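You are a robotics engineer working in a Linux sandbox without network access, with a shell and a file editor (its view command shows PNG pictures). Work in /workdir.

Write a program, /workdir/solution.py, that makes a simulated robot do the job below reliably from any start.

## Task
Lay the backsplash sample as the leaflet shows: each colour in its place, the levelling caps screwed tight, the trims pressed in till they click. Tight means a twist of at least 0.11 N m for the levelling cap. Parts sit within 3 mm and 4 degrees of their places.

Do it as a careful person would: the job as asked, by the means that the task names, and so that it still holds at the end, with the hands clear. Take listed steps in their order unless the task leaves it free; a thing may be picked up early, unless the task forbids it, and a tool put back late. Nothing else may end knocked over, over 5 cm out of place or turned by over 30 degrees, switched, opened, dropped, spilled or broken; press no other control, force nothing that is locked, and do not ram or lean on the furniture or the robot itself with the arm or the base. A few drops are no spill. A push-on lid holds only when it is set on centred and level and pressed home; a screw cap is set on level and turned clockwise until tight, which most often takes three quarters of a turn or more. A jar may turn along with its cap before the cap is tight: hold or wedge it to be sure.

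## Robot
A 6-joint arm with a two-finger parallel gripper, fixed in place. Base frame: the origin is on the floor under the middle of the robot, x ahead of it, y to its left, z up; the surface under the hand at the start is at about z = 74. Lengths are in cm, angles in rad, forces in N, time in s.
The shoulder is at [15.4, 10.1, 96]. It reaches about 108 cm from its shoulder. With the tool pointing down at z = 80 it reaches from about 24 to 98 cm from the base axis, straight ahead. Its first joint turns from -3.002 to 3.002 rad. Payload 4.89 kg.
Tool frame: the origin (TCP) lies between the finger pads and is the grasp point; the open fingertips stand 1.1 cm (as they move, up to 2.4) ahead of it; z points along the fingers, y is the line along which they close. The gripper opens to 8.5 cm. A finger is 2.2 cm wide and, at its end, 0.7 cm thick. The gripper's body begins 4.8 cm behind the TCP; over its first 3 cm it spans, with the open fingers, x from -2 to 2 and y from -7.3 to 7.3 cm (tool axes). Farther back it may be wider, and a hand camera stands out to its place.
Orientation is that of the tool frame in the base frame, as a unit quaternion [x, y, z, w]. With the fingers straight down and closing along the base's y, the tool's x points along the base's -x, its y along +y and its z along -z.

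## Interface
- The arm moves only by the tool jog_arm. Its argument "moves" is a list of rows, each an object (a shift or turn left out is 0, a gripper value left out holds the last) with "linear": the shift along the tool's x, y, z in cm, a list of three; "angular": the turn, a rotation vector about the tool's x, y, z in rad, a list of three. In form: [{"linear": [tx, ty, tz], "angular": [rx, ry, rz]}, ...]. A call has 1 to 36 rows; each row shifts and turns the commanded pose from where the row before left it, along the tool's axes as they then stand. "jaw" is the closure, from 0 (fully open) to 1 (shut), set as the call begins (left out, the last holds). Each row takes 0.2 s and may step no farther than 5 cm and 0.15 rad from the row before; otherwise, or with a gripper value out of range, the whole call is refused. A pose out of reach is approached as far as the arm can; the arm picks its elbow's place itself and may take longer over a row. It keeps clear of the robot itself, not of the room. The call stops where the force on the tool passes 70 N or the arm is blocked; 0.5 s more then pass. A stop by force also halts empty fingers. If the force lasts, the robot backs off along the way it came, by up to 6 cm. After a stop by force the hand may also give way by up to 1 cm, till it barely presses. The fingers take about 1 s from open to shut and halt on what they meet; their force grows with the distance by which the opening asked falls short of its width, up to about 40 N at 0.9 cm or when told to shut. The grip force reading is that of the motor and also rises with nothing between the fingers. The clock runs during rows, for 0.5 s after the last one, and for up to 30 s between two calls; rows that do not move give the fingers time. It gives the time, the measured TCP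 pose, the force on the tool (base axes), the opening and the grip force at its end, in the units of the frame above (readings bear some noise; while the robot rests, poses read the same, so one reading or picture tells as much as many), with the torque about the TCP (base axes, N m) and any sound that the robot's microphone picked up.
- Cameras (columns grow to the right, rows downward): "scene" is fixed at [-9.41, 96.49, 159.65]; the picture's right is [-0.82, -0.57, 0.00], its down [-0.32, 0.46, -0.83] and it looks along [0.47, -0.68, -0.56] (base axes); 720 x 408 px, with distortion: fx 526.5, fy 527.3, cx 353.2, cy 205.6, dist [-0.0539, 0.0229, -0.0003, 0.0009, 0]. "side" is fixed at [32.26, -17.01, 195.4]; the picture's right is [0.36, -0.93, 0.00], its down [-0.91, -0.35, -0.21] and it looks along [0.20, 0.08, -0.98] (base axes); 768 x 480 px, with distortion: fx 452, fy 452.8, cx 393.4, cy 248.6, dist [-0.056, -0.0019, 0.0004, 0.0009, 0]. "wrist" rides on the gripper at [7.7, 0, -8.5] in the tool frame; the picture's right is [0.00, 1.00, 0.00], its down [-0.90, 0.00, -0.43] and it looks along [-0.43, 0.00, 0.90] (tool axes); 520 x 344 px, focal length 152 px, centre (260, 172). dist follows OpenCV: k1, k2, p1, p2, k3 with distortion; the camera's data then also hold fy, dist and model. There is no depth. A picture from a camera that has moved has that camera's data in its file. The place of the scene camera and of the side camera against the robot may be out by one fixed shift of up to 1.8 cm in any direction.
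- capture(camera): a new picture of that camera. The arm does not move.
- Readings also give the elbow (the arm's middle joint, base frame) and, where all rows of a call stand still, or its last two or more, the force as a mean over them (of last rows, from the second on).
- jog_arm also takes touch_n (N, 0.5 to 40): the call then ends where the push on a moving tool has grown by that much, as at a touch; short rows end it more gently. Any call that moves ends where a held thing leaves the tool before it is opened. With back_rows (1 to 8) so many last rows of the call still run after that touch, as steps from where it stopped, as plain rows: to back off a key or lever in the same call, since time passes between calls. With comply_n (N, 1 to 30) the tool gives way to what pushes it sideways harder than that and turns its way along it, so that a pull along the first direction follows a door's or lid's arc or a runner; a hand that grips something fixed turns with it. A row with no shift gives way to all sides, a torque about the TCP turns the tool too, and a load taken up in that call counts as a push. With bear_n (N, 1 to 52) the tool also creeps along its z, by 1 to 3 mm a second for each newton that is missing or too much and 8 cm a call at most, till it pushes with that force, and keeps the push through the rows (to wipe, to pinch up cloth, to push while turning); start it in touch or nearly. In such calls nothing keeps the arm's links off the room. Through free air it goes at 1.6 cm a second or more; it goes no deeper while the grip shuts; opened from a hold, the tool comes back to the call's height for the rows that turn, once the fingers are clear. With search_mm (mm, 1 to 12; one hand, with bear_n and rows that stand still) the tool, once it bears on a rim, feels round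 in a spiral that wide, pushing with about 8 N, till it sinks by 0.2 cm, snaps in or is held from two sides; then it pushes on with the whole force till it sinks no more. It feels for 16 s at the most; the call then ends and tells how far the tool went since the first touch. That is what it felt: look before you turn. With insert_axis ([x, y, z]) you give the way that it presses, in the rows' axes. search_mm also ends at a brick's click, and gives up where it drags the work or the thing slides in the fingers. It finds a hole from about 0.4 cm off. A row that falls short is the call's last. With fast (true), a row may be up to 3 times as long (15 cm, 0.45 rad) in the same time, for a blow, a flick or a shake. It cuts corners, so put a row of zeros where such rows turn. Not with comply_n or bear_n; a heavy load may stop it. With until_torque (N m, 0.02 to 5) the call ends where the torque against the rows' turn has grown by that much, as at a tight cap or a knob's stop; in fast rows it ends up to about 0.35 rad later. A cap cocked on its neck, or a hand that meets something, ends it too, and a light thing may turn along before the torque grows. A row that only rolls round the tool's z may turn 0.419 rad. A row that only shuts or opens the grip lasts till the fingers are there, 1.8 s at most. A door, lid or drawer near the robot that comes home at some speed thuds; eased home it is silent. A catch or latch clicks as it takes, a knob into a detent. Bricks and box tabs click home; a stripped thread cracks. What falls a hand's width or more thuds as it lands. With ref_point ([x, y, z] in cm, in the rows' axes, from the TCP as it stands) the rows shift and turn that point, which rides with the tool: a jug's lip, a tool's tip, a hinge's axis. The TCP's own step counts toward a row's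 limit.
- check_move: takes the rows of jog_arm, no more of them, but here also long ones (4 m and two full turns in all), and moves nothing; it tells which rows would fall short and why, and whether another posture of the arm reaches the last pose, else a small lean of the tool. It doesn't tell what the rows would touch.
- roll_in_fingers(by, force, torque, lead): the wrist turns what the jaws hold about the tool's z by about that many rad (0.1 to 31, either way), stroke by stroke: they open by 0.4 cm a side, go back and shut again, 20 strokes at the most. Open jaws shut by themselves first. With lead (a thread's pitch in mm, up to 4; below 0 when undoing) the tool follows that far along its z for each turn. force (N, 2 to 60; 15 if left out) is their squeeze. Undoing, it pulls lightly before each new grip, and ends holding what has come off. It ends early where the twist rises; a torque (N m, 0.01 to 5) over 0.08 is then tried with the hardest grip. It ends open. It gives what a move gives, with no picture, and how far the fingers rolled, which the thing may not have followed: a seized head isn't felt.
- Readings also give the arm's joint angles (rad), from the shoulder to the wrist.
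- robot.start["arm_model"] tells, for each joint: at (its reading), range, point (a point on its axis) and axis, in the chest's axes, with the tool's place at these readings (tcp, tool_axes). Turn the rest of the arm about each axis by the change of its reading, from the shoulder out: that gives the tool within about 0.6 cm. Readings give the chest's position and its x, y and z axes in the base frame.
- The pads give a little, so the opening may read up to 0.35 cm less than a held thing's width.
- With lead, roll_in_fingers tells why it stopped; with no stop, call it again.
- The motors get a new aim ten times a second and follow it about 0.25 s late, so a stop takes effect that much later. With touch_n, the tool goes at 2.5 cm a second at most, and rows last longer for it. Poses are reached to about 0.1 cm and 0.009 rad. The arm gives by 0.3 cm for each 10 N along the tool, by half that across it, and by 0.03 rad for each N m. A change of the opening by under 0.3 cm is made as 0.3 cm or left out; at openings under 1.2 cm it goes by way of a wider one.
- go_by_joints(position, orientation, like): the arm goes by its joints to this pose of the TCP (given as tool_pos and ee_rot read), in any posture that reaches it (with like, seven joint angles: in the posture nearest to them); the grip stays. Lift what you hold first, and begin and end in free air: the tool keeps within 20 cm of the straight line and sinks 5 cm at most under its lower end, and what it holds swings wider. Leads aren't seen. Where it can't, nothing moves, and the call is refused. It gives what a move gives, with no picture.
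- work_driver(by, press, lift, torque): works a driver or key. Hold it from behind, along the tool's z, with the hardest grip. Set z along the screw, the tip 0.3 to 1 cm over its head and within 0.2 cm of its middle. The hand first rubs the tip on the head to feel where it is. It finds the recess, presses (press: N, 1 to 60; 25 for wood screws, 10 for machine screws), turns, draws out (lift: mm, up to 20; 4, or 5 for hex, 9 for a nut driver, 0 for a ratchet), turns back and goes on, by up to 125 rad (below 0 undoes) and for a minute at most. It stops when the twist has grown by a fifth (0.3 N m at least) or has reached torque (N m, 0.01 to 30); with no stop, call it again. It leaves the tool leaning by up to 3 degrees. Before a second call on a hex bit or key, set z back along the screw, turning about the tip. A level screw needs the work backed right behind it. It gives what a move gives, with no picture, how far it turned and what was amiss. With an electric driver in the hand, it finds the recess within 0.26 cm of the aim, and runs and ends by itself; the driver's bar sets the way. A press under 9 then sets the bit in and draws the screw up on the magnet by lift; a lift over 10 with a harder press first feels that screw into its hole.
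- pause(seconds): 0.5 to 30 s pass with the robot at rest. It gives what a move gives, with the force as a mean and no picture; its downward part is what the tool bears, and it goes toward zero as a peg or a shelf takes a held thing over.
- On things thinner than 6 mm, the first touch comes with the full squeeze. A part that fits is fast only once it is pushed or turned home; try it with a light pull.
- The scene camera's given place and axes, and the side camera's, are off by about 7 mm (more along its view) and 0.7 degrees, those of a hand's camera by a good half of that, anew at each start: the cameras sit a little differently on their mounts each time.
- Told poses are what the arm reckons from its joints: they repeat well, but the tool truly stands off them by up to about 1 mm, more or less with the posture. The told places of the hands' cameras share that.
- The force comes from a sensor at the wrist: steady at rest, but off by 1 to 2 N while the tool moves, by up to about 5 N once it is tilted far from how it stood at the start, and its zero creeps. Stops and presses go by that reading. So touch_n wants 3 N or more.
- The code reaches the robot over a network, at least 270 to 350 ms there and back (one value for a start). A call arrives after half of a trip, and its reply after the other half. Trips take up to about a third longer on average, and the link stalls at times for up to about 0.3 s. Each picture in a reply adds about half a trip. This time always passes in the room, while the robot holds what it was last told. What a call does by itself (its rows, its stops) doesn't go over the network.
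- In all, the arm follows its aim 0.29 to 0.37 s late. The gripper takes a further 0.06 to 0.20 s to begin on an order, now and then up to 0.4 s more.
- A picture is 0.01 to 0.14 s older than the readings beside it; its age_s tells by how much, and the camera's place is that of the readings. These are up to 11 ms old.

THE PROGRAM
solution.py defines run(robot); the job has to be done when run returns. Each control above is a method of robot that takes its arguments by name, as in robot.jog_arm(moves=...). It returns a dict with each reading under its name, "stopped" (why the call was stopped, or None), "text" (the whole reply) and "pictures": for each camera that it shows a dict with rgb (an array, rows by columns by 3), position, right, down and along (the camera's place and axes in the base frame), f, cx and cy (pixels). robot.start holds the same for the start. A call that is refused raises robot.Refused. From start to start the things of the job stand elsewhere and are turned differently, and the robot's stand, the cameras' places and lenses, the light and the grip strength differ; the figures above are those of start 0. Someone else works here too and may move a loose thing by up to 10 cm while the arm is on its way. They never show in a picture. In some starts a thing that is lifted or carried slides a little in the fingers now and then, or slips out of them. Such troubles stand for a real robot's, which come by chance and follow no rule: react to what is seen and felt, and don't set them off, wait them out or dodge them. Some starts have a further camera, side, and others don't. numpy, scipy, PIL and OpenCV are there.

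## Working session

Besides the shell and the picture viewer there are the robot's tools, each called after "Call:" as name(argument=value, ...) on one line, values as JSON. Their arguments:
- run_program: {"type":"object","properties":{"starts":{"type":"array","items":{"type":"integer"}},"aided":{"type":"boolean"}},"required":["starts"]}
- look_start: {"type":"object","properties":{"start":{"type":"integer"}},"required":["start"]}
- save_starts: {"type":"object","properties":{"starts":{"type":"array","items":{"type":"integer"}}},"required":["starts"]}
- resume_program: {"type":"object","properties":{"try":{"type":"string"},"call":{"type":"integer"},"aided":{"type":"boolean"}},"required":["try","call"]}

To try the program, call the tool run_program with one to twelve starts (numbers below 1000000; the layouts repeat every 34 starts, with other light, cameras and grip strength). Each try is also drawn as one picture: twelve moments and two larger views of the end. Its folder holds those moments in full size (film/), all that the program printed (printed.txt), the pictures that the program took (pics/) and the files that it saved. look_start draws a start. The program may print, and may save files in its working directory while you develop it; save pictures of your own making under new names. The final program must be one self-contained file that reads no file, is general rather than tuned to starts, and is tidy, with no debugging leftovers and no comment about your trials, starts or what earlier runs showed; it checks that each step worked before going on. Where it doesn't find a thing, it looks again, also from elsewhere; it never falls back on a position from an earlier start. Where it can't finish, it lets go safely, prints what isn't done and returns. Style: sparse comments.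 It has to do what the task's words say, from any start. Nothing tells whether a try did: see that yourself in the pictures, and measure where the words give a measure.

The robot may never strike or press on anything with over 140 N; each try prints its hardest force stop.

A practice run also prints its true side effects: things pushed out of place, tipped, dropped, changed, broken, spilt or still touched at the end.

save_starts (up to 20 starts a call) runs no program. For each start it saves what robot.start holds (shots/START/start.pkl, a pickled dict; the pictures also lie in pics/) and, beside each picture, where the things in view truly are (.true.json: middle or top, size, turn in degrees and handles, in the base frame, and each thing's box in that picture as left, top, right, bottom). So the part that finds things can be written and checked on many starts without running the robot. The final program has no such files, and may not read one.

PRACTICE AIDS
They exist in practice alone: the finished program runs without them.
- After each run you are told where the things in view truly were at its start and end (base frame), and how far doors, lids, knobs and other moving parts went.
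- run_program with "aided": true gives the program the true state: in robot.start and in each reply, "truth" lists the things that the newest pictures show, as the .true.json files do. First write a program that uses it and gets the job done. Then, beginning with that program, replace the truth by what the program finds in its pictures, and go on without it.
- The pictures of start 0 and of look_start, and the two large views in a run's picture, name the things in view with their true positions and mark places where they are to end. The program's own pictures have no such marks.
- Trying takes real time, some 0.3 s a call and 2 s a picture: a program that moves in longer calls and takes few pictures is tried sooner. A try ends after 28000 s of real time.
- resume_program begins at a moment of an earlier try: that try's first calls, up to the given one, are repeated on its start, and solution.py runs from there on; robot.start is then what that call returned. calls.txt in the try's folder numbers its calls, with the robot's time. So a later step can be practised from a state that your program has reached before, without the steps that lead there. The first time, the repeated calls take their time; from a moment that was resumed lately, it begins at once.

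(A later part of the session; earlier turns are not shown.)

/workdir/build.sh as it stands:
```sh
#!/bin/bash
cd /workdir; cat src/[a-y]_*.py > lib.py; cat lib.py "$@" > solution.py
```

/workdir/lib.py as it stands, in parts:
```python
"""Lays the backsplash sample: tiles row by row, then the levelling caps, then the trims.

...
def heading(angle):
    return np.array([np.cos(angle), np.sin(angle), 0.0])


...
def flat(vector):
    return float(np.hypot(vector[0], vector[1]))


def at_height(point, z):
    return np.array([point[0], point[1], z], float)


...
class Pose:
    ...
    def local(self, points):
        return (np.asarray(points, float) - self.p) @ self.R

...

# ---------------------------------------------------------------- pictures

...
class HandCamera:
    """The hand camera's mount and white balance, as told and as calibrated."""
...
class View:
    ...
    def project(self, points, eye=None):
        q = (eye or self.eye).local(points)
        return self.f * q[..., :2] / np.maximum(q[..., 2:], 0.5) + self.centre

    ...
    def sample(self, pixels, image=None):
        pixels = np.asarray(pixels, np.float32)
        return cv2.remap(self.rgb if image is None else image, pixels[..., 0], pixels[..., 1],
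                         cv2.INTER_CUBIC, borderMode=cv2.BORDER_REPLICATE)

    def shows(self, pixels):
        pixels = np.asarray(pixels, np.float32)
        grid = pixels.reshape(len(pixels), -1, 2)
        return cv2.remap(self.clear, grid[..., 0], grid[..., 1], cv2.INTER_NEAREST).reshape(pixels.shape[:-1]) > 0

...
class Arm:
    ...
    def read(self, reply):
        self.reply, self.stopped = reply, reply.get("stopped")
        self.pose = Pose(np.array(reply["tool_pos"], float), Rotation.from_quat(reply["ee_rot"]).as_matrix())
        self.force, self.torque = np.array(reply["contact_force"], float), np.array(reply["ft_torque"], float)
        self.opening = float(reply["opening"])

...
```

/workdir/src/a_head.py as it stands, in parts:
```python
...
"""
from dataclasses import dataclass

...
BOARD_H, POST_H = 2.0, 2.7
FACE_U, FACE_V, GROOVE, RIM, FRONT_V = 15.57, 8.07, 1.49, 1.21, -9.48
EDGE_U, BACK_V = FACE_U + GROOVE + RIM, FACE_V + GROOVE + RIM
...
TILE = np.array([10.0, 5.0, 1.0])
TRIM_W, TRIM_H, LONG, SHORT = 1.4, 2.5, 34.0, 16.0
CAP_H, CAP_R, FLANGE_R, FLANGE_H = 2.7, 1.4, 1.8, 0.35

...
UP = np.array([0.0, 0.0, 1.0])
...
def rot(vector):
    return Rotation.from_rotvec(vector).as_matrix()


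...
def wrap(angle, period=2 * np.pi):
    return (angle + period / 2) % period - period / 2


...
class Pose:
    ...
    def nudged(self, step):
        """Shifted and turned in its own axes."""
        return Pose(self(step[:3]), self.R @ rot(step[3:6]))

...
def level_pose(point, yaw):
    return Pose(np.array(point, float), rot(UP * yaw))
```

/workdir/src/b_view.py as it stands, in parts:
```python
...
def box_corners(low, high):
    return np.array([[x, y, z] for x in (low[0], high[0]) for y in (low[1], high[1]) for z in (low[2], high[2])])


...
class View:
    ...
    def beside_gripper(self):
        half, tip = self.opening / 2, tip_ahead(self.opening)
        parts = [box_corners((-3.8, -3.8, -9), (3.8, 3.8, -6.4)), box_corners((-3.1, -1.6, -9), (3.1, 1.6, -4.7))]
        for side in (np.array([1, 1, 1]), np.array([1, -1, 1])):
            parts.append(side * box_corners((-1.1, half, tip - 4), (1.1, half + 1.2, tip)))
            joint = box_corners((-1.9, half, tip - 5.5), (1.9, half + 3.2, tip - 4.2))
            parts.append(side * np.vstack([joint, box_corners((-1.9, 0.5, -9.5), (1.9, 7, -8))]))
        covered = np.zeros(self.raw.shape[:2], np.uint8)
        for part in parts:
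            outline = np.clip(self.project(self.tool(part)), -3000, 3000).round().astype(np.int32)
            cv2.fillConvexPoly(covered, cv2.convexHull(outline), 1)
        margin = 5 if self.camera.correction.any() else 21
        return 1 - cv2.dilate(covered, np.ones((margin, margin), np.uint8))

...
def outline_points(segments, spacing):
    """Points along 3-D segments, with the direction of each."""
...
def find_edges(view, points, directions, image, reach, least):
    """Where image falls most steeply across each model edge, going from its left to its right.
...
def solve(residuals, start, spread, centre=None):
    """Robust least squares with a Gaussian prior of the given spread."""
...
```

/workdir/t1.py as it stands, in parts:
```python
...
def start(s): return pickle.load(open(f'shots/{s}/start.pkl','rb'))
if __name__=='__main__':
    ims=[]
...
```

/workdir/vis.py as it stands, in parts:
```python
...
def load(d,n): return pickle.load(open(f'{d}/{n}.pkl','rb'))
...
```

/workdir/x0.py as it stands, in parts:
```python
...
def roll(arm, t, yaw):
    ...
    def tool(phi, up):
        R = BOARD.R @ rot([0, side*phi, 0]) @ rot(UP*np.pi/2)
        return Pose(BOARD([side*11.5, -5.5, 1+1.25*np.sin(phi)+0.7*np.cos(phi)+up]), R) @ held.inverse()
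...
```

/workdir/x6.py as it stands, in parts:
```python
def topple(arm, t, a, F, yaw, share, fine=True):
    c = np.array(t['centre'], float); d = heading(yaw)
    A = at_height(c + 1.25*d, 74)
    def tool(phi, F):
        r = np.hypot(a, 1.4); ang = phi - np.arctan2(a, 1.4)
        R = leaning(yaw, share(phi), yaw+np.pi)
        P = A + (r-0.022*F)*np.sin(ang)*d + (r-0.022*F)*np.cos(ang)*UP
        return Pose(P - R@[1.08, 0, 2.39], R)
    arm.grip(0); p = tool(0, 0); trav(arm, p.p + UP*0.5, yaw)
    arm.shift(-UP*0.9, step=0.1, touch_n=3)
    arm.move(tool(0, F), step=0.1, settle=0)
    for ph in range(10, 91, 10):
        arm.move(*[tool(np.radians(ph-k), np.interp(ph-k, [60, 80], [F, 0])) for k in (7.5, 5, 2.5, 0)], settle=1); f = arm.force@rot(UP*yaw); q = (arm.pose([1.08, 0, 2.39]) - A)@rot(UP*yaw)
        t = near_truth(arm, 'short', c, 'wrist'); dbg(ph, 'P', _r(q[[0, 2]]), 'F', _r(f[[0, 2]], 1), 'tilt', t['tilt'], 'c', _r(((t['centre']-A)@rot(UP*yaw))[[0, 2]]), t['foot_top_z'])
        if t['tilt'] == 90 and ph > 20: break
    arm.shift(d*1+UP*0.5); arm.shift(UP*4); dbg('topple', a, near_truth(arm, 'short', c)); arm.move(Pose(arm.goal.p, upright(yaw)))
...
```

View /workdir/v/s.png

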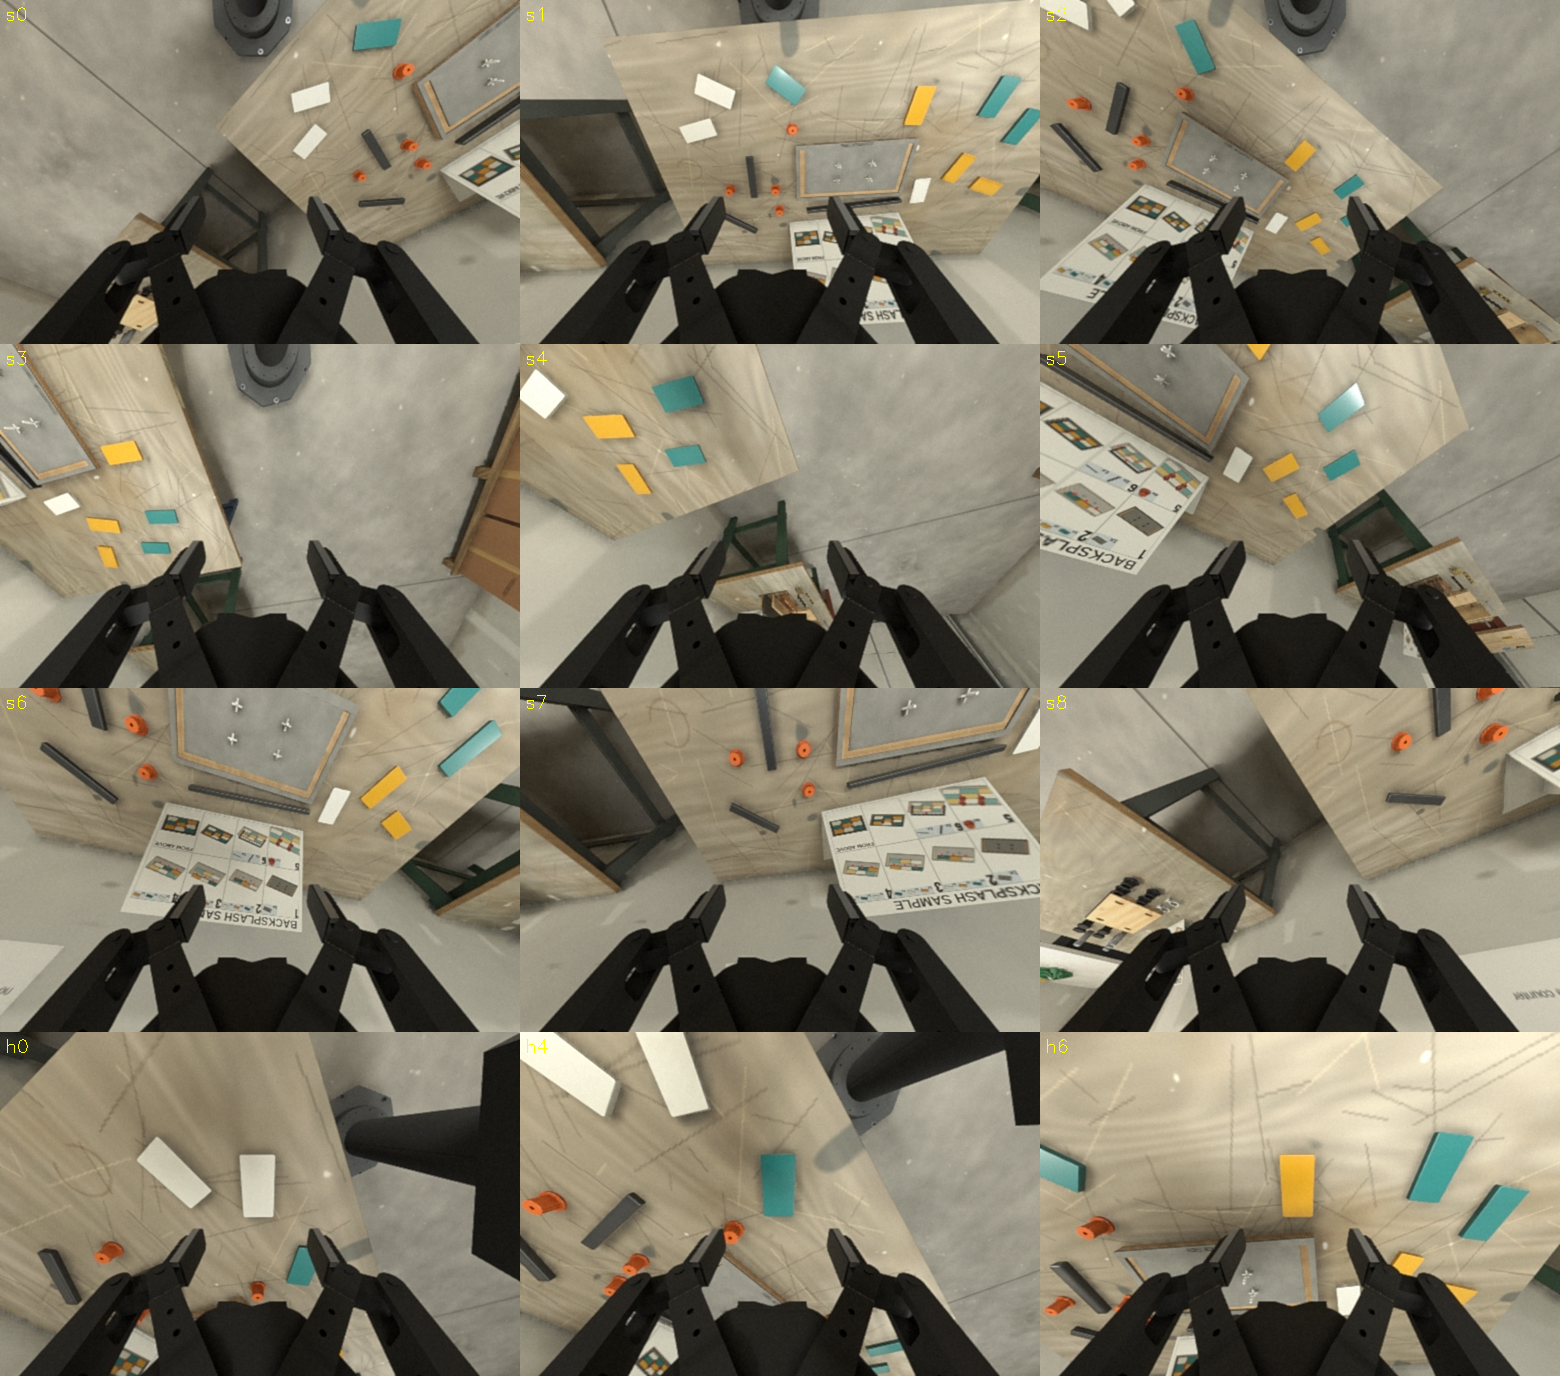

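```bash
cd /workdir && cat > m1.py <<'E'
from t1 import *
ims=[]
for s in range(34):
    p=start(s)['pictures']['wrist']['rgb'][:230]
    im=cv2.resize(p,None,fx=0.6,fy=0.6,interpolation=cv2.INTER_AREA); cv2.putText(im,str(s),(3,14),0,0.5,(255,0,255),1); ims.append(im)
ims+= [ims[0]*0]
cv2.imwrite('v/s.png',np.vstack([np.hstack(ims[i:i+5]) for i in range(0,35,5)])[:,:,::-1])
E
python3 m1.py
```

```text
(no output)
```

View /workdir/v/s.png

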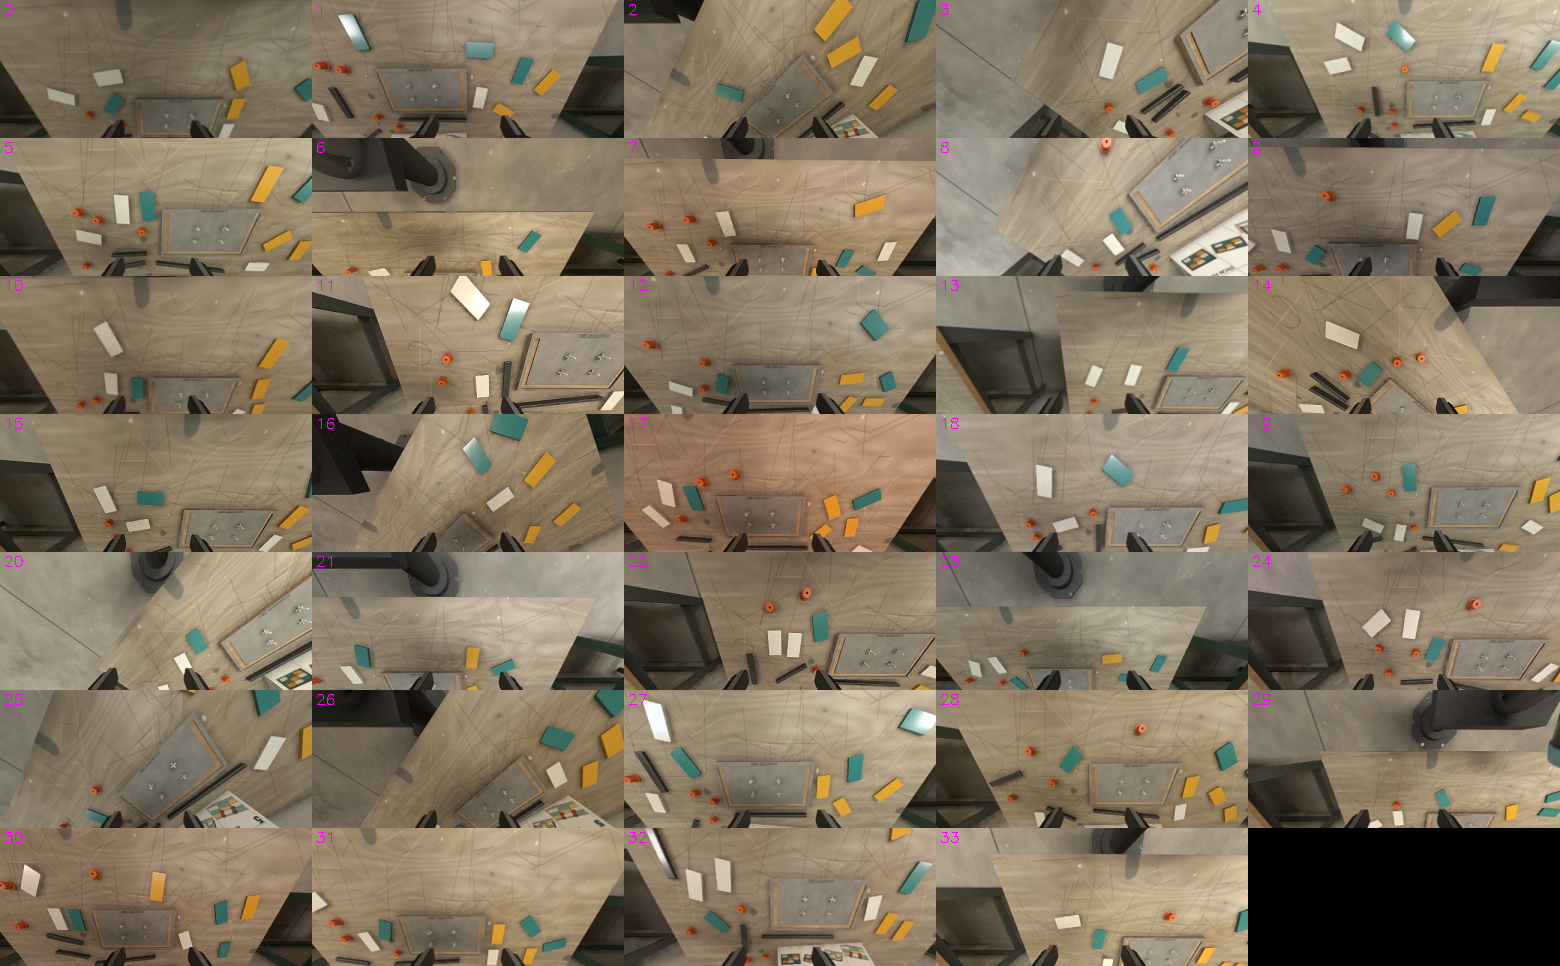

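```bash
cd /workdir && cat > dl.py <<'E'
from lib import *
import pickle,time,glob,os,sys
def L(d,n): return pickle.load(open(f'{d}/{n}.pkl','rb'))
def mkview(p):
    cam=HandCamera.__new__(HandCamera); cam.told_mount=Pose(*p['mount']); cam.correction=p['correction']; cam.gains=p['gains']
    return View(cam,p,p['opening']), (Pose(*p['board']) if p['board'] is not None else None)
S18=[0,4,7,13,14,16,21,23,27,28,31,32]
def names(s,pre): return sorted(os.path.basename(f)[:-4] for f in glob.glob(f'runs/018_start{s}/{pre}[0-9].pkl'))
def tr(p):
    t=p['truth']; return (t['things'] if isinstance(t,dict) else t) or []
E
cat > m2.py <<'E'
from dl import *
import matplotlib; matplotlib.use('Agg'); import matplotlib.pyplot as plt
R=[];UV=[]
for s in S18:
  for n in names(s,'s')+names(s,'h'):
    p=L(f'runs/018_start{s}',n); v,b=mkview(p)
    for t in tr(p):
        if 'board' in t['name']: continue
        c=np.array(t['centre']); c[2]=t['foot_top_z'][1]
        if flat(c-v.eye.p)>1.3*(v.eye.p[2]-74): continue
        y=np.radians(t['yaw']+(90 if 'short' in t['name'] else 0))
        pts=np.array([c+k*heading(y)*(0.8 if 'cap' in t['name'] else 3.5) for k in (-1,1)])
        px=v.project(pts)
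        ring=v.project(np.array([at_height(c,74)+7*heading(a) for a in np.arange(0,6.28,0.15)])); ok=v.shows(ring)
        if not v.shows(px).all() or ok.sum()<20: continue
        col=v.sample(px[None])[0]; bg=np.median(v.sample(ring[None])[0][ok],0)
        for cc in col: R.append(({'backsplash tile':0,'levelling cap':1}.get(t['name'],2),*np.log(np.maximum(cc,0.02)),*np.log(bg)))
        UV.append(b.local(c))
R=np.array(R); print(np.min(UV,0),np.max(UV,0))
f,a=plt.subplots(1,3,figsize=(18,6.5))
for k,cn in enumerate('brk'):
    r=R[R[:,0]==k]; d=r[:,1:4]-r[:,4:7]
    a[0].plot(r[:,1]-r[:,2],r[:,2]-r[:,3],cn+'.',ms=2); a[1].plot(d[:,0]-d[:,1],d[:,1]-d[:,2],cn+'.',ms=2); a[2].plot(d[:,0]-d[:,2],d[:,1],cn+'.',ms=2)
a[0].plot(R[:,4]-R[:,5],R[:,5]-R[:,6],'g.',ms=2)
for x in a: x.grid()
a[0].set_title('abs R/G vs G/B');a[1].set_title('rel R/G vs G/B');a[2].set_title('rel R/B vs G')
plt.tight_layout(); plt.savefig('v/s.png',dpi=85)
E
python3 m2.py; cat lf.py | head -30
```

```text
import cv2,numpy as np
ref=cv2.imread('shots/13/pics/000_side.png')
k=768/640
q=np.float32([[799,414],[990,414],[989,530],[823,530]])-np.float32([640,400]); q*=k
W,H=600,420
Hr=cv2.getPerspectiveTransform(q,np.float32([[0,0],[W,0],[W,H],[0,H]]))
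R=cv2.warpPerspective(ref,Hr,(W,H),flags=cv2.INTER_CUBIC)
sift=cv2.SIFT_create(contrastThreshold=0.02); k0,d0=sift.detectAndCompute(R,None)
out=[]
for s in range(34):
    best=None
    for c in ('side','scene'):
        im=cv2.resize(cv2.imread(f'shots/{s}/pics/000_{c}.png'),None,fx=2,fy=2,interpolation=cv2.INTER_CUBIC)
        k1,d1=sift.detectAndCompute(im,None)
        m=[a for a,b in cv2.BFMatcher().knnMatch(d0,d1,k=2) if a.distance<0.8*b.distance]
        if len(m)<8: continue
        Hh,inl=cv2.findHomography(np.float32([k1[a.trainIdx].pt for a in m]),np.float32([k0[a.queryIdx].pt for a in m]),cv2.RANSAC,4)
        if Hh is not None and (best is None or inl.sum()>best[0]): best=(inl.sum(),cv2.warpPerspective(im,Hh,(W,H),flags=cv2.INTER_CUBIC))
    c=best[1][250:420,420:600].copy(); cv2.putText(c,str(s),(3,160),0,0.6,(0,0,255),2); out.append(c)
    if s==2: cv2.imwrite('v/a.png',cv2.resize(best[1],None,fx=2,fy=2,interpolation=cv2.INTER_CUBIC))
out+= [out[0]*0]*2
cv2.imwrite('v/s.png',np.vstack([np.hstack(out[i:i+9]) for i in range(0,36,9)]))Traceback (most recent call last):
  File "/workdir/m2.py", line 2, in <module>
    import matplotlib; matplotlib.use('Agg'); import matplotlib.pyplot as plt
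    ^^^^^^^^^^^^^^^^^
ModuleNotFoundError: No module named 'matplotlib'
```

View /workdir/v/s.png

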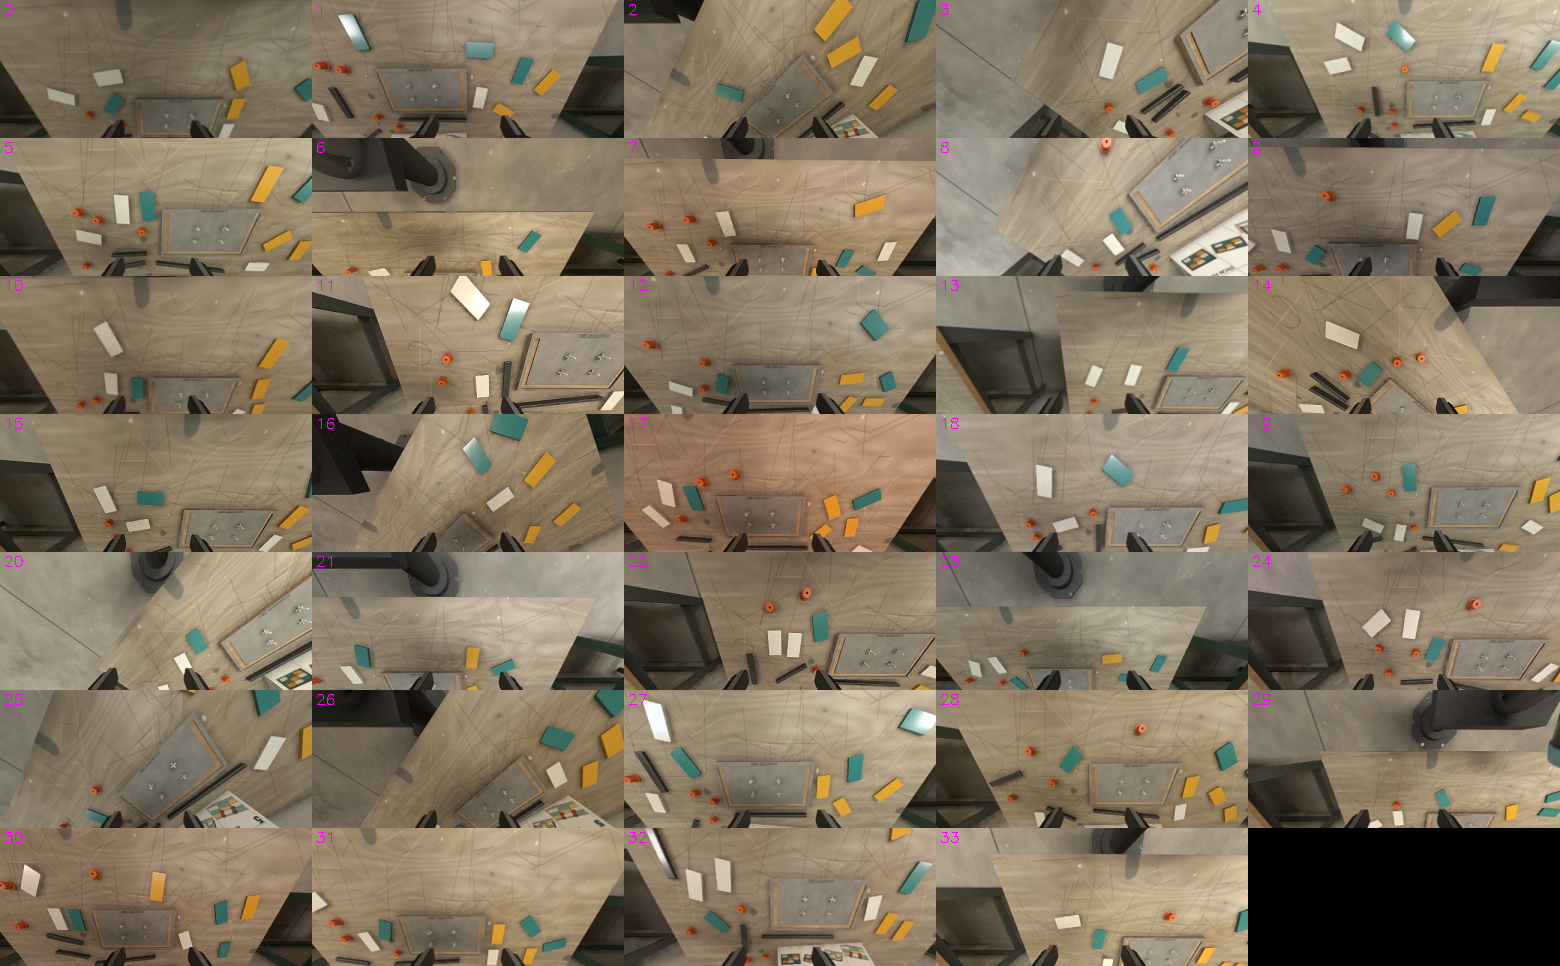

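```bash
cd /workdir && cat >> dl.py <<'E'
def scatter(sets,xr,yr,title='',n=440):
    im=np.full((n,n,3),255,np.uint8); f=lambda x,y:(int((x-xr[0])/(xr[1]-xr[0])*n),int(n-(y-yr[0])/(yr[1]-yr[0])*n))
    for x in np.arange(np.ceil(xr[0]*2)/2,xr[1],0.5): cv2.line(im,f(x,yr[0]),f(x,yr[1]),(210,)*3); cv2.putText(im,'%.1f'%x,(f(x,0)[0],n-3),0,0.35,(0,0,0))
    for y in np.arange(np.ceil(yr[0]*2)/2,yr[1],0.5): cv2.line(im,f(xr[0],y),f(xr[1],y),(210,)*3); cv2.putText(im,'%.1f'%y,(2,f(0,y)[1]),0,0.35,(0,0,0))
    for X,Y,c in sets:
        for x,y in zip(X,Y): cv2.circle(im,f(x,y),1,c,-1)
    cv2.putText(im,title,(30,14),0,0.5,(0,0,0)); return im
E
python3 - <<'E'
s=open('/workdir/m2.py').read()
s=s.replace("import matplotlib; matplotlib.use('Agg'); import matplotlib.pyplot as plt\n","")
s=s[:s.index('f,a=plt')]+'''
C=[(255,0,0),(0,0,255),(0,0,0)]; A=[];B=[];D=[]
for k in range(3):
    r=R[R[:,0]==k]; d=r[:,1:4]-r[:,4:7]
    A.append((r[:,1]-r[:,2],r[:,2]-r[:,3],C[k])); B.append((d[:,0]-d[:,1],d[:,1]-d[:,2],C[k])); D.append((d[:,0]-d[:,2],d[:,1],C[k]))
A.append((R[:,4]-R[:,5],R[:,5]-R[:,6],(0,180,0)))
cv2.imwrite('v/s.png',np.hstack([scatter(A,(-1.3,1.5),(-0.5,2.2),'abs R/G vs G/B'),scatter(B,(-1.3,1.5),(-0.7,2),'rel'),scatter(D,(-1.6,2.4),(-1.8,1),'rel R/B vs G')]))
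'''
open('/workdir/m2.py','w').write(s)
E
python3 m2.py
```

```text
[-53.62783422 -26.0272179   -1.02995444] [58.12450636 35.50123754  0.74738742]
```

View /workdir/v/s.png

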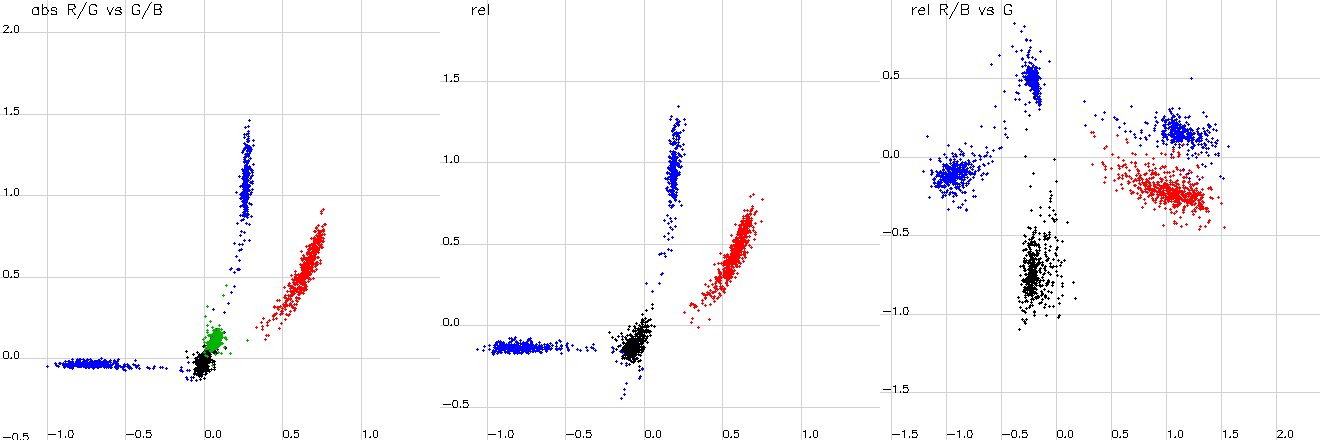

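```bash
cd /workdir && python3 - <<'E'
s=open('src/a_head.py').read()
s=s.replace("CAP_H, CAP_R, FLANGE_R, FLANGE_H = 2.7, 1.4, 1.8, 0.35","CAP_H, CAP_R, FLANGE_R, FLANGE_H = 2.7, 1.25, 1.8, 0.35")
open('src/a_head.py','w').write(s)
s=open('src/b_view.py').read()
s=s.replace("box_corners((-3.8, -3.8, -9), (3.8, 3.8, -6.4)), box_corners((-3.1, -1.6, -9), (3.1, 1.6, -4.7))","box_corners((-3.8, -3.8, -9), (3.8, 3.8, -6.4)), box_corners((-2.2, -1.6, -9), (2.2, 1.6, -4.8))")
open('src/b_view.py','w').write(s)
E
cat > src/d_parts.py <<'E'


# ---------------------------------------------------------------- the parts

PLAN_STEP = 0.4


@dataclass(eq=False)
class Part:
    """A tile, cap or trim. Its pose is at the middle of its underside, with x along it."""
    kind: str
    size: np.ndarray
    pose: Pose
    colour: str = ""
    seen_from: float = 99.0
    misses: int = 0

    @property
    def lying(self):
        return self.kind in ("long", "short") and self.size[1] > self.size[2]

    def moved(self, pose):
        return replace(self, pose=pose)

    def distance(self, points):
        """From the footprint, negative inside it."""
        q = np.abs(self.pose.local(points)[..., :2])
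        if self.kind == "cap":
            return np.linalg.norm(q, axis=-1) - FLANGE_R
        q = q - self.size[:2] / 2
        return np.linalg.norm(np.maximum(q, 0), axis=-1) + np.minimum(q.max(-1), 0)

    def corners(self):
        """Points that span its outline, in its own axes."""
        if self.kind == "cap":
            ring = np.array([heading(a) for a in np.linspace(0, 2 * np.pi, 24, endpoint=False)])
            return np.vstack([ring * FLANGE_R, ring * FLANGE_R + UP * FLANGE_H, ring * CAP_R + UP * CAP_H])
        return box_corners(self.size * [-0.5, -0.5, 0], self.size * [0.5, 0.5, 1])

    def grid(self, share=1.0, z=0.0):
        x, y = np.meshgrid(*(np.linspace(-0.5, 0.5, max(3, int(n / 0.8))) * n * share for n in self.size[:2]))
        return self.pose(np.c_[x.ravel(), y.ravel(), np.full(x.size, z)])


def sizes_of(kind):
    if kind in ("long", "short"):
        length = LONG if kind == "long" else SHORT
        return [np.array([length, TRIM_W, TRIM_H]), np.array([length, TRIM_H, TRIM_W])]
    return [TILE if kind == "tile" else np.array([2 * FLANGE_R, 2 * FLANGE_R, CAP_H])]


def ramp(value, zero, one):
    return np.clip((value - zero) / (one - zero), 0, 1).astype(np.float32)


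def hues(rgb):
    """Redness, yellowness and brightness on a log scale."""
    log = np.log(np.maximum(rgb, 0.03))
    return log[..., 0] - log[..., 1], log[..., 1] - log[..., 2], log[..., 1]


def contrast(view, part):
    """A picture in which the part is higher than what lies round it."""
    red, yellow, bright = hues(view.rgb)
    if part.kind == "tile":
        return {"teal": -red, "amber": yellow, "white": view.rgb[..., 2] * np.float32(0.7)}[part.colour]
    return red * np.float32(1.3) if part.kind == "cap" else -view.rgb[..., 1] * np.float32(1.3)


def colour_of(view, part):
    """Glare only ever bleaches a tile, so a little colour outweighs much white."""
    pixels = view.project(part.grid(0.8, TILE[2]))
    red, yellow, _ = hues(view.sample(pixels[None])[0][view.shows(pixels)])
    teal, amber = (red < -0.22).sum(), (yellow > 0.42).sum()
    return "white" if max(teal, amber) < 0.2 * len(red) else "teal" if teal > amber else "amber"


def silhouette(view, part):
    """Points on the part's outline as this view sees it, their directions and their weights."""
    corners = part.corners()
    hull = cv2.convexHull(view.project(part.pose(corners)).astype(np.float32), clockwise=True, returnPoints=False)
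    ring = corners[hull.ravel()]
    segments = [(a, b) for a, b in zip(ring, np.roll(ring, -1, 0)) if abs(a[2] - b[2]) < 0.5]
    points, directions = outline_points(segments, 0.35)
    return points, directions, np.where((points[:, 2] > 0.1) | (part.kind == "cap"), 1.0, 0.4)


def fit_part(view, part, tolerances=(0.9, 0.5, 0.25)):
    """Moves the part in its own plane onto its outline. Returns it, the share that agrees and the share in view."""
    image = contrast(view, part)
    scale = view.f / np.linalg.norm(view.eye.p - part.pose.p)
    spread = np.array([1.0, 1.0, 1e-3 if part.kind == "cap" else 0.2, 0.1])
    for tolerance in tolerances:
        points, directions, weights = silhouette(view, part)
        good, found, normal = find_edges(view, part.pose(points), directions @ part.pose.R.T, image,
                                         max(1.5, tolerance * scale), 0.04)
        if good.sum() < 6:
            return part, 0.0, 0.0

        def pose_at(x):
            return part.pose.nudged([x[0], x[1], 0, 0, 0, x[2]])

        def residuals(x):
            return ((view.project(pose_at(x)(points[good])) - found[good]) * normal[good]).sum(1) + x[3]
        x = solve(lambda x: residuals(x) * weights[good], np.zeros(4), spread)
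        misfit = np.abs(residuals(x))
        part = part.moved(pose_at(x))
    shown = view.shows(view.project(part.pose(points)))
    agree = (weights[good] * (misfit < max(0.9, 0.15 * scale))).sum() / max(weights[shown].sum(), 1)
    return part, min(agree, 1.0), shown.mean()


def blur(image, sigma):
    small = cv2.resize(image, None, fx=0.25, fy=0.25, interpolation=cv2.INTER_AREA)
    return cv2.resize(cv2.GaussianBlur(small, (0, 0), sigma / PLAN_STEP / 4), image.shape[::-1])


class Plan:
    """One view laid out on the table, sorted into wood, tile, cap and trim."""

    def __init__(self, view, board):
        self.frame = level_pose(at_height(board([0, 6, 0]), board.p[2] - BOARD_H + 1), board.yaw)
        half = np.array([70.0, 42.0])
        rgb, self.valid = view.plan(self.frame, *half, PLAN_STEP)
        v, u = np.indices(self.valid.shape)
        self.points = self.frame(np.dstack([u * PLAN_STEP - half[0], v * PLAN_STEP - half[1], 0 * u]))
        away = self.points - view.eye.p
        self.valid &= np.hypot(away[..., 0], away[..., 1]) < -1.7 * away[..., 2]
        self.half = half
        self.outside = 1 - self.cover(view, board(box_corners((-EDGE_U, FRONT_V, -BOARD_H), (EDGE_U, BACK_V, 0))))
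        red, yellow, bright = hues(rgb)
        wood = self.valid * self.outside * ramp(red + yellow, 0.04, 0.14) * (red + yellow < 0.55)
        for _ in range(3):
            usual = ((blur(wood * bright, 4) + 0.03 * blur(wood * bright, 14))
                     / (blur(wood, 4) + 0.03 * blur(wood, 14) + 1e-6))
            wood = wood * (np.abs(bright - usual) < 0.3)
        bright = bright - usual
        cap = ramp(red, 0.25, 0.45) * ramp(red - 0.6 * yellow, -0.1, 0.05)
        teal, amber = ramp(red, -0.1, -0.3), ramp(yellow, 0.35, 0.6) * (1 - cap)
        self.white = ramp(bright, 0.12, 0.28) * ramp(red + yellow, 0.2, 0.1)
        dark = ramp(bright, -0.25, -0.45) * (1 - np.maximum(cap, teal))
        self.wood = wood > 0.5
        self.maps = {"tile": np.maximum.reduce([teal, amber, self.white]), "cap": cap, "long": dark, "short": dark}

    def cover(self, view, points):
        """The cells that the hull of the points hides."""
        behind = view.eye.p + (points - view.eye.p) * ((self.frame.p[2] - view.eye.p[2])
                                                       / np.minimum(points[:, 2:] - view.eye.p[2], -0.5))
        cells = (self.frame.local(behind)[:, :2] + self.half) / PLAN_STEP
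        mask = np.zeros(self.valid.shape, np.float32)
        return cv2.fillConvexPoly(mask, cv2.convexHull(cells.round().astype(np.int32)), 1)

    def candidates(self, kind):
        """Poses at which a box of this kind's size is filled and stands free, the best first."""
        length, width, turns = {"tile": (10, 5, 18), "cap": (3.2, 3.2, 1), "short": (16, 1.4, 36),
                                "long": (34, 1.4, 72)}[kind]
        filled = self.maps[kind] * self.valid * self.outside
        rows, columns = np.nonzero(filled > 0.5)
        if len(rows) < 20:
            return []
        middle = np.array([columns.max() + columns.min(), rows.max() + rows.min()]) / 2
        side = int(np.hypot(np.ptp(rows), np.ptp(columns))) + 20
        crowded = np.maximum(filled, 0.7 * ~self.valid).astype(np.float32)
        layers = np.dstack([filled, crowded]).astype(np.float32)
        found = []
        for yaw in np.arange(turns) * np.pi / turns:
            turn = rot(UP * yaw)[:2, :2]
            back = np.c_[turn, middle - turn @ [side / 2, side / 2]]
            turned = cv2.warpAffine(layers, back, (side, side), flags=cv2.INTER_LINEAR | cv2.WARP_INVERSE_MAP)

            def total(layer, x, y):
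                box = (int(x / PLAN_STEP / 2) * 2 + 1, int(y / PLAN_STEP / 2) * 2 + 1)
                return cv2.boxFilter(turned[..., layer], -1, box, normalize=False), box[0] * box[1]
            inside, count = total(0, length - 0.8, width)
            (near, few), (long, many) = total(1, length + 1.6, width), total(1, length + 4.0, width)
            ends = (long - near) / (many - few)
            (near, few), (wide, many) = total(1, length, width + 1.2), total(1, length, width + 3.6)
            score = inside / count - 0.9 * ends - 0.5 * (wide - near) / (many - few)
            peaks = (score > 0.55) & (score >= cv2.dilate(score, np.ones((7, 7))))
            for row, column in zip(*np.nonzero(peaks)):
                u, v = back @ [column, row, 1] * PLAN_STEP - self.half
                found.append((score[row, column] + 0.01 * inside[row, column] / count,
                              level_pose(self.frame([u, v, -1]), self.frame.yaw + yaw)))
        return [pose for _, pose in sorted(found, key=lambda item: -item[0])]


def find_parts(view, board, plan=None):
    """The loose parts on the table that this view shows."""
    plan = plan or Plan(view, board)
    parts = []
    for kind in ("tile", "cap", "long", "short"):
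        tried = []
        for pose in plan.candidates(kind):
            if any(other.distance(pose.p) < 0.5 for other in tried + parts):
                continue
            fits = []
            for size in sizes_of(kind):
                away = (pose.p - view.eye.p) / (view.eye.p[2] - pose.p[2]) * [1, 1, 0]
                part = Part(kind, size, Pose(pose.p - away * (size[2] / 2 - 1), pose.R))
                if kind == "tile":
                    part.colour = colour_of(view, part)
                fits.append(fit_part(view, part))
            part, agree, shown = max(fits, key=lambda fit: fit[1])
            tried.append(part.moved(pose))
            part.agree = agree
            if agree > 0.55 and shown > 0.7 and all(other.distance(part.pose.p) > 0 for other in parts):
                part.seen_from = float(np.linalg.norm(view.eye.p - part.pose.p))
                parts.append(part)
    return parts
E
sed -i 's/^from dataclasses import dataclass$/from dataclasses import dataclass, replace/' src/a_head.py
cat > m3.py <<'E'
from dl import *
KIND={'backsplash tile':'tile','levelling cap':'cap','long trim':'long','short trim':'short'}
def draw(v,parts,k=1):
    im=cv2.resize(np.ascontiguousarray(v.raw[:270]),None,fx=k,fy=k,interpolation=cv2.INTER_CUBIC)
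    for p in parts:
        px=(v.project(p.pose(silhouette(v,p)[0]))+0.5)*k-0.5
        for q in px[::2]: cv2.circle(im,tuple(np.clip(q,-999,2999).round().astype(int).tolist()),0,(255,0,255),-1)
        cv2.putText(im,(p.colour[:1] or p.kind[:1])+('L' if p.lying else '')+'%d'%(getattr(p,'agree',0)*10),tuple(np.clip(px.mean(0),-999,2999).astype(int).tolist()),0,0.4,(0,0,255))
    return im
def match(t,parts):
    c=np.array(t['centre']); k=KIND[t['name']]
    m=[p for p in parts if p.kind==k and flat(p.pose.p-c)<2.0]
    return m[0] if m else None
if __name__=='__main__':
  E={}; T0=time.time(); nv=0
  for s in (list(map(int,sys.argv[1:])) or S18):
    ims=[]; seen={}; fp=[]; ms=[]
    for n in names(s,'s')+names(s,'h'):
        p=L(f'runs/018_start{s}',n); v,b=mkview(p); pl=Plan(v,b); parts=find_parts(v,b,pl); ims.append(draw(v,parts)); nv+=1; used=[]
        for t in tr(p):
            if t['name'] not in KIND: continue
            m=match(t,parts); key=(KIND[t['name']],*t['centre'][:2]); seen.setdefault(key,'')
            c=np.array(t['centre']); y=np.radians(t['yaw']+(90 if 'short' in t['name'] else 0))
            if m:
                used.append(m)
                if n[0]=='s': seen[key]+=m.colour[:1] or ('L' if m.lying else 'x')
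                near=n[0]=='h' and flat(c-v.tool.p)<1.5
                e=(c-m.pose.p)@rot(UP*y); E.setdefault((m.kind,'hover' if near else n[0]),[]).append((e[0],e[1],0 if m.kind=='cap' else np.degrees(wrap(y-m.pose.yaw,np.pi)),m.lying!=(t['tilt']>45),m.agree))
            elif n[0]=='h' and flat(c-v.tool.p)<10: ms.append((n,KIND[t['name']],round(flat(c-v.tool.p))))
        fp+=[(n,q.kind,q.colour,b.local(q.pose.p)[:2].round().tolist(),round(q.agree,2)) for q in parts if q not in used]
    print(s,' '.join(k[0][0]+':'+x for k,x in seen.items()),'\n   FP',fp,'MISS',ms)
    while len(ims)%3: ims.append(ims[0]*0)
    cv2.imwrite(f'v/d{s}.png',np.vstack([np.hstack(ims[i:i+3]) for i in range(0,len(ims),3)])[:,:,::-1])
  for k in sorted(E): e=np.array(E[k]); print(k,len(e),'rms',np.sqrt((e[:,:3]**2).mean(0)).round(2),'max',abs(e[:,:3]).max(0).round(2),'wrong lying',int(e[:,3].sum()),'agree',np.percentile(e[:,4],[5,50]).round(2))
  print((time.time()-T0)/nv)
E
./build.sh; python3 m3.py
```

```text
0 t:tt t:www t:a t:www t:aaa t:tt t:aaaaaa t:tt t:wwww c:xxxxx c:xxxxxx c:xxxx c:xxxxx l:xxL s:LLxLx s:LLxLL 
   FP [('s7', 'long', '', [70.0, 5.0], np.float64(0.58)), ('h4', 'long', '', [3.0, 14.0], np.float64(0.88)), ('h6', 'short', '', [-9.0, 13.0], np.float64(0.93))] MISS [('h3', 'short', 0), ('h5', 'long', 0)]
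4 t:ttttt t:wwwwww t:aaaa t:ww t:aaa t:ttt t:aaaaa t:ttt t:ww c:xxxxxx c:xxxxx c:xxxxx c:xxx l:xx s:LLxL s:xxLxL 
   FP [('s1', 'short', '', [-13.0, 14.0], np.float64(0.69)), ('s5', 'long', '', [-4.0, 14.0], np.float64(0.68))] MISS [('h4', 'tile', 0)]
7 t:tttttt t:wwwww t:aaaw t:www t:aaaaa t:ttttt t:aaaaaa t:ttttt t:www c:xxx c:xxxx c:xx c:xx l:xx s:xLL s:LLxLL 
   FP [('s2', 'short', '', [9.0, 14.0], np.float64(0.64)), ('s2', 'short', '', [38.0, 6.0], np.float64(0.88)), ('h0', 'short', '', [66.0, 7.0], np.float64(0.8))] MISS []
13 t:tttt t:wwwww t:aaaaaa t:ww t:aaa t:ttttt t:aaaaaa t:t t:ww c:xxxxx c:xxxxx c:xxx c:xxxx l:xxxL s:xxxL s:LLLxLx 
   FP [('s1', 'short', '', [65.0, -12.0], np.float64(0.76)), ('h3', 'short', '', [7.0, 15.0], np.float64(0.66))] MISS []
14 t:tttttt t:wwwww t:aaaaa t:wwwww t:aaa t:ttttt t:aaaaaa t:ttt t:www c:xxx c:xxxx c:xxxx c:xxx l:xxx s:LxxLxx s:xxxxLL 
   FP [('s1', 'long', '', [66.0, -7.0], np.float64(0.59)), ('s3', 'short', '', [-69.0, -22.0], np.float64(0.56)), ('s5', 'short', '', [-11.0, 18.0], np.float64(0.7)), ('h5', 'short', '', [-11.0, 19.0], np.float64(0.83)), ('h5', 'short', '', [0.0, 19.0], np.float64(0.59))] MISS [('h5', 'long', 0)]
16 t:tt t:www t:aaaaaa t:ww t:aaaa t:tt t:aaaaa t:tt t:www c:xxx c:xx c:xxxxx c:xxxx l:xxx s:LxLx s:LLLx 
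   FP [('s1', 'long', '', [23.0, 15.0], np.float64(0.65)), ('s2', 'short', '', [36.0, 28.0], np.float64(0.64)), ('s5', 'short', '', [-9.0, 15.0], np.float64(0.9)), ('s6', 'short', '', [38.0, 28.0], np.float64(0.78)), ('s7', 'long', '', [70.0, 8.0], np.float64(0.59)), ('s7', 'short', '', [9.0, 16.0], np.float64(0.87)), ('h4', 'long', '', [-2.0, 16.0], np.float64(0.66))] MISS [('h4', 'long', 0)]
21 t:ttt t:wwwww t:aaaa t:www t:aaa t:tttt t:aaaaaa t:tt t:wwwww c:xxxx c:xxxx c:xxx c:xxx l:xxx s:xxxL s:LxxLx 
   FP [('s0', 'short', '', [18.0, 20.0], np.float64(0.6)), ('s2', 'short', '', [18.0, 21.0], np.float64(0.58)), ('s6', 'long', '', [1.0, 12.0], np.float64(0.73)), ('s7', 'short', '', [70.0, 20.0], np.float64(0.63))] MISS []
23 t:tt t:wwwwww t:aaaa t:ww t:aaa t:tttttt t:aaaa t:tttt t:www c:xxx c:xxx c:xxxx c:xxxx l:xx s:LxLLLx s:xxxxx 
   FP [('s0', 'short', '', [13.0, 15.0], np.float64(0.64)), ('s1', 'long', '', [66.0, -8.0], np.float64(0.6)), ('s1', 'short', '', [13.0, 15.0], np.float64(0.87)), ('h5', 'short', '', [-5.0, 21.0], np.float64(0.87))] MISS [('h5', 'long', 0)]
27 t:ttt t:wwwww t:aa t:ww t:aaa t:ttt t:aaaaaa t:tt t:www c:xxx c:xxx c:xxxx c:xxx l:xxL s:Lx s:xLxxLx 
   FP [('s6', 'long', '', [-0.0, 12.0], np.float64(0.71)), ('s7', 'short', '', [70.0, 21.0], np.float64(0.6)), ('h5', 'short', '', [-1.0, 15.0], np.float64(0.81)), ('h7', 'short', '', [-19.0, -0.0], np.float64(0.75))] MISS [('h5', 'long', 0)]
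28 t:ttt t:wwwwww t:aaaa t:wwwwww t:aaaa t:ttt t:aaaaaa t:ttt t:wwww c:xx c:xxx c:xxxx c:xx l:xxL s:xxLLx s:LL 
   FP [('s0', 'short', '', [10.0, 14.0], np.float64(0.68)), ('s1', 'long', '', [66.0, -3.0], np.float64(0.83)), ('s2', 'short', '', [10.0, 14.0], np.float64(0.57)), ('h8', 'short', '', [-19.0, -1.0], np.float64(0.7))] MISS []
31 t:ttttt t:wwwww t:aaaaaa t:www t:aaaa t:tttt t:aaaaaa t:ttt t:ww c:xxxx c:xxxx c:xx c:xx l:xxLx s:xLL s:LxxLx 
   FP [('s1', 'short', '', [65.0, -1.0], np.float64(0.63)), ('s6', 'long', '', [22.0, 28.0], np.float64(0.69)), ('h4', 'short', '', [16.0, 35.0], np.float64(0.56)), ('h5', 'long', '', [13.0, 16.0], np.float64(0.83)), ('h6', 'short', '', [0.0, 15.0], np.float64(0.66))] MISS [('h5', 'long', 0)]
32 t:ttt t:www t:aaaaa t:ww t:wa t:tt t:aaaaaa t:tttt t:ww c:xxx c:xxxxxx c:xxx c:xxxx l:xxLx s:L s:LLxL 
   FP [('s7', 'short', '', [70.0, 20.0], np.float64(0.66))] MISS [('h5', 'long', 0)]
('cap', 'h') 75 rms [0.08 0.06 0.  ] max [0.19 0.15 0.  ] wrong lying 0 agree [0.81 1.  ]
('cap', 'hover') 24 rms [0.07 0.07 0.  ] max [0.19 0.15 0.  ] wrong lying 0 agree [1. 1.]
('cap', 's') 175 rms [0.14 0.13 0.  ] max [0.55 0.43 0.  ] wrong lying 0 agree [0.71 1.  ]
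('long', 'h') 3 rms [0.81 0.33 0.55] max [1.29 0.56 0.71] wrong lying 2 agree [0.75 0.8 ]
('long', 'hover') 5 rms [0.98 0.47 0.45] max [1.11 0.54 0.66] wrong lying 5 agree [0.75 0.81]
('long', 's') 36 rms [0.42 0.42 0.29] max [1.7  0.82 0.63] wrong lying 6 agree [0.71 0.92]
('short', 'h') 24 rms [0.4  0.45 0.76] max [0.9  1.27 2.32] wrong lying 11 agree [0.58 0.72]
('short', 'hover') 20 rms [0.33 0.38 0.64] max [0.62 0.86 2.29] wrong lying 8 agree [0.66 0.91]
('short', 's') 105 rms [0.49 0.48 1.13] max [1.66 1.71 7.73] wrong lying 42 agree [0.63 0.86]
('tile', 'h') 121 rms [0.27 0.19 0.68] max [0.88 0.54 3.77] wrong lying 0 agree [0.57 0.71]
('tile', 'hover') 47 rms [0.13 0.12 0.65] max [0.26 0.26 2.22] wrong lying 0 agree [0.57 0.93]
('tile', 's') 409 rms [0.34 0.3  1.01] max [1.13 1.1  7.88] wrong lying 0 agree [0.62 0.76]
0.33718127376037027
```

```bash
cd /workdir && cat > m4.py <<'E'
from m3 import *
ims=[]
for a in sys.argv[1:]:
    s,n=a.split(':'); p=L(f'runs/018_start{s}',n); v,b=mkview(p); parts=find_parts(v,b); im=draw(v,parts,3)
    for t in tr(p):
        if t['name'] not in KIND: continue
        k=KIND[t['name']]; y=np.radians(t['yaw']+(90 if k=='short' else 0)); q=Part(k,sizes_of(k)[int(t['tilt']>45)],level_pose(at_height(t['centre'],74),y))
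        for x in (v.project(q.pose(q.corners()))+0.5)*3-0.5: cv2.circle(im,tuple(np.clip(x,-999,2999).round().astype(int).tolist()),1,(0,255,0),-1)
    ims.append(im[200:800,520:1040])
while len(ims)%3: ims.append(ims[0]*0)
cv2.imwrite('v/s.png',np.vstack([np.hstack(ims[i:i+3]) for i in range(0,len(ims),3)])[:,:,::-1])
E
python3 m4.py 0:h3 0:h5 4:h4 4:h0 4:h1 4:h6
```

```text
(no output)
```

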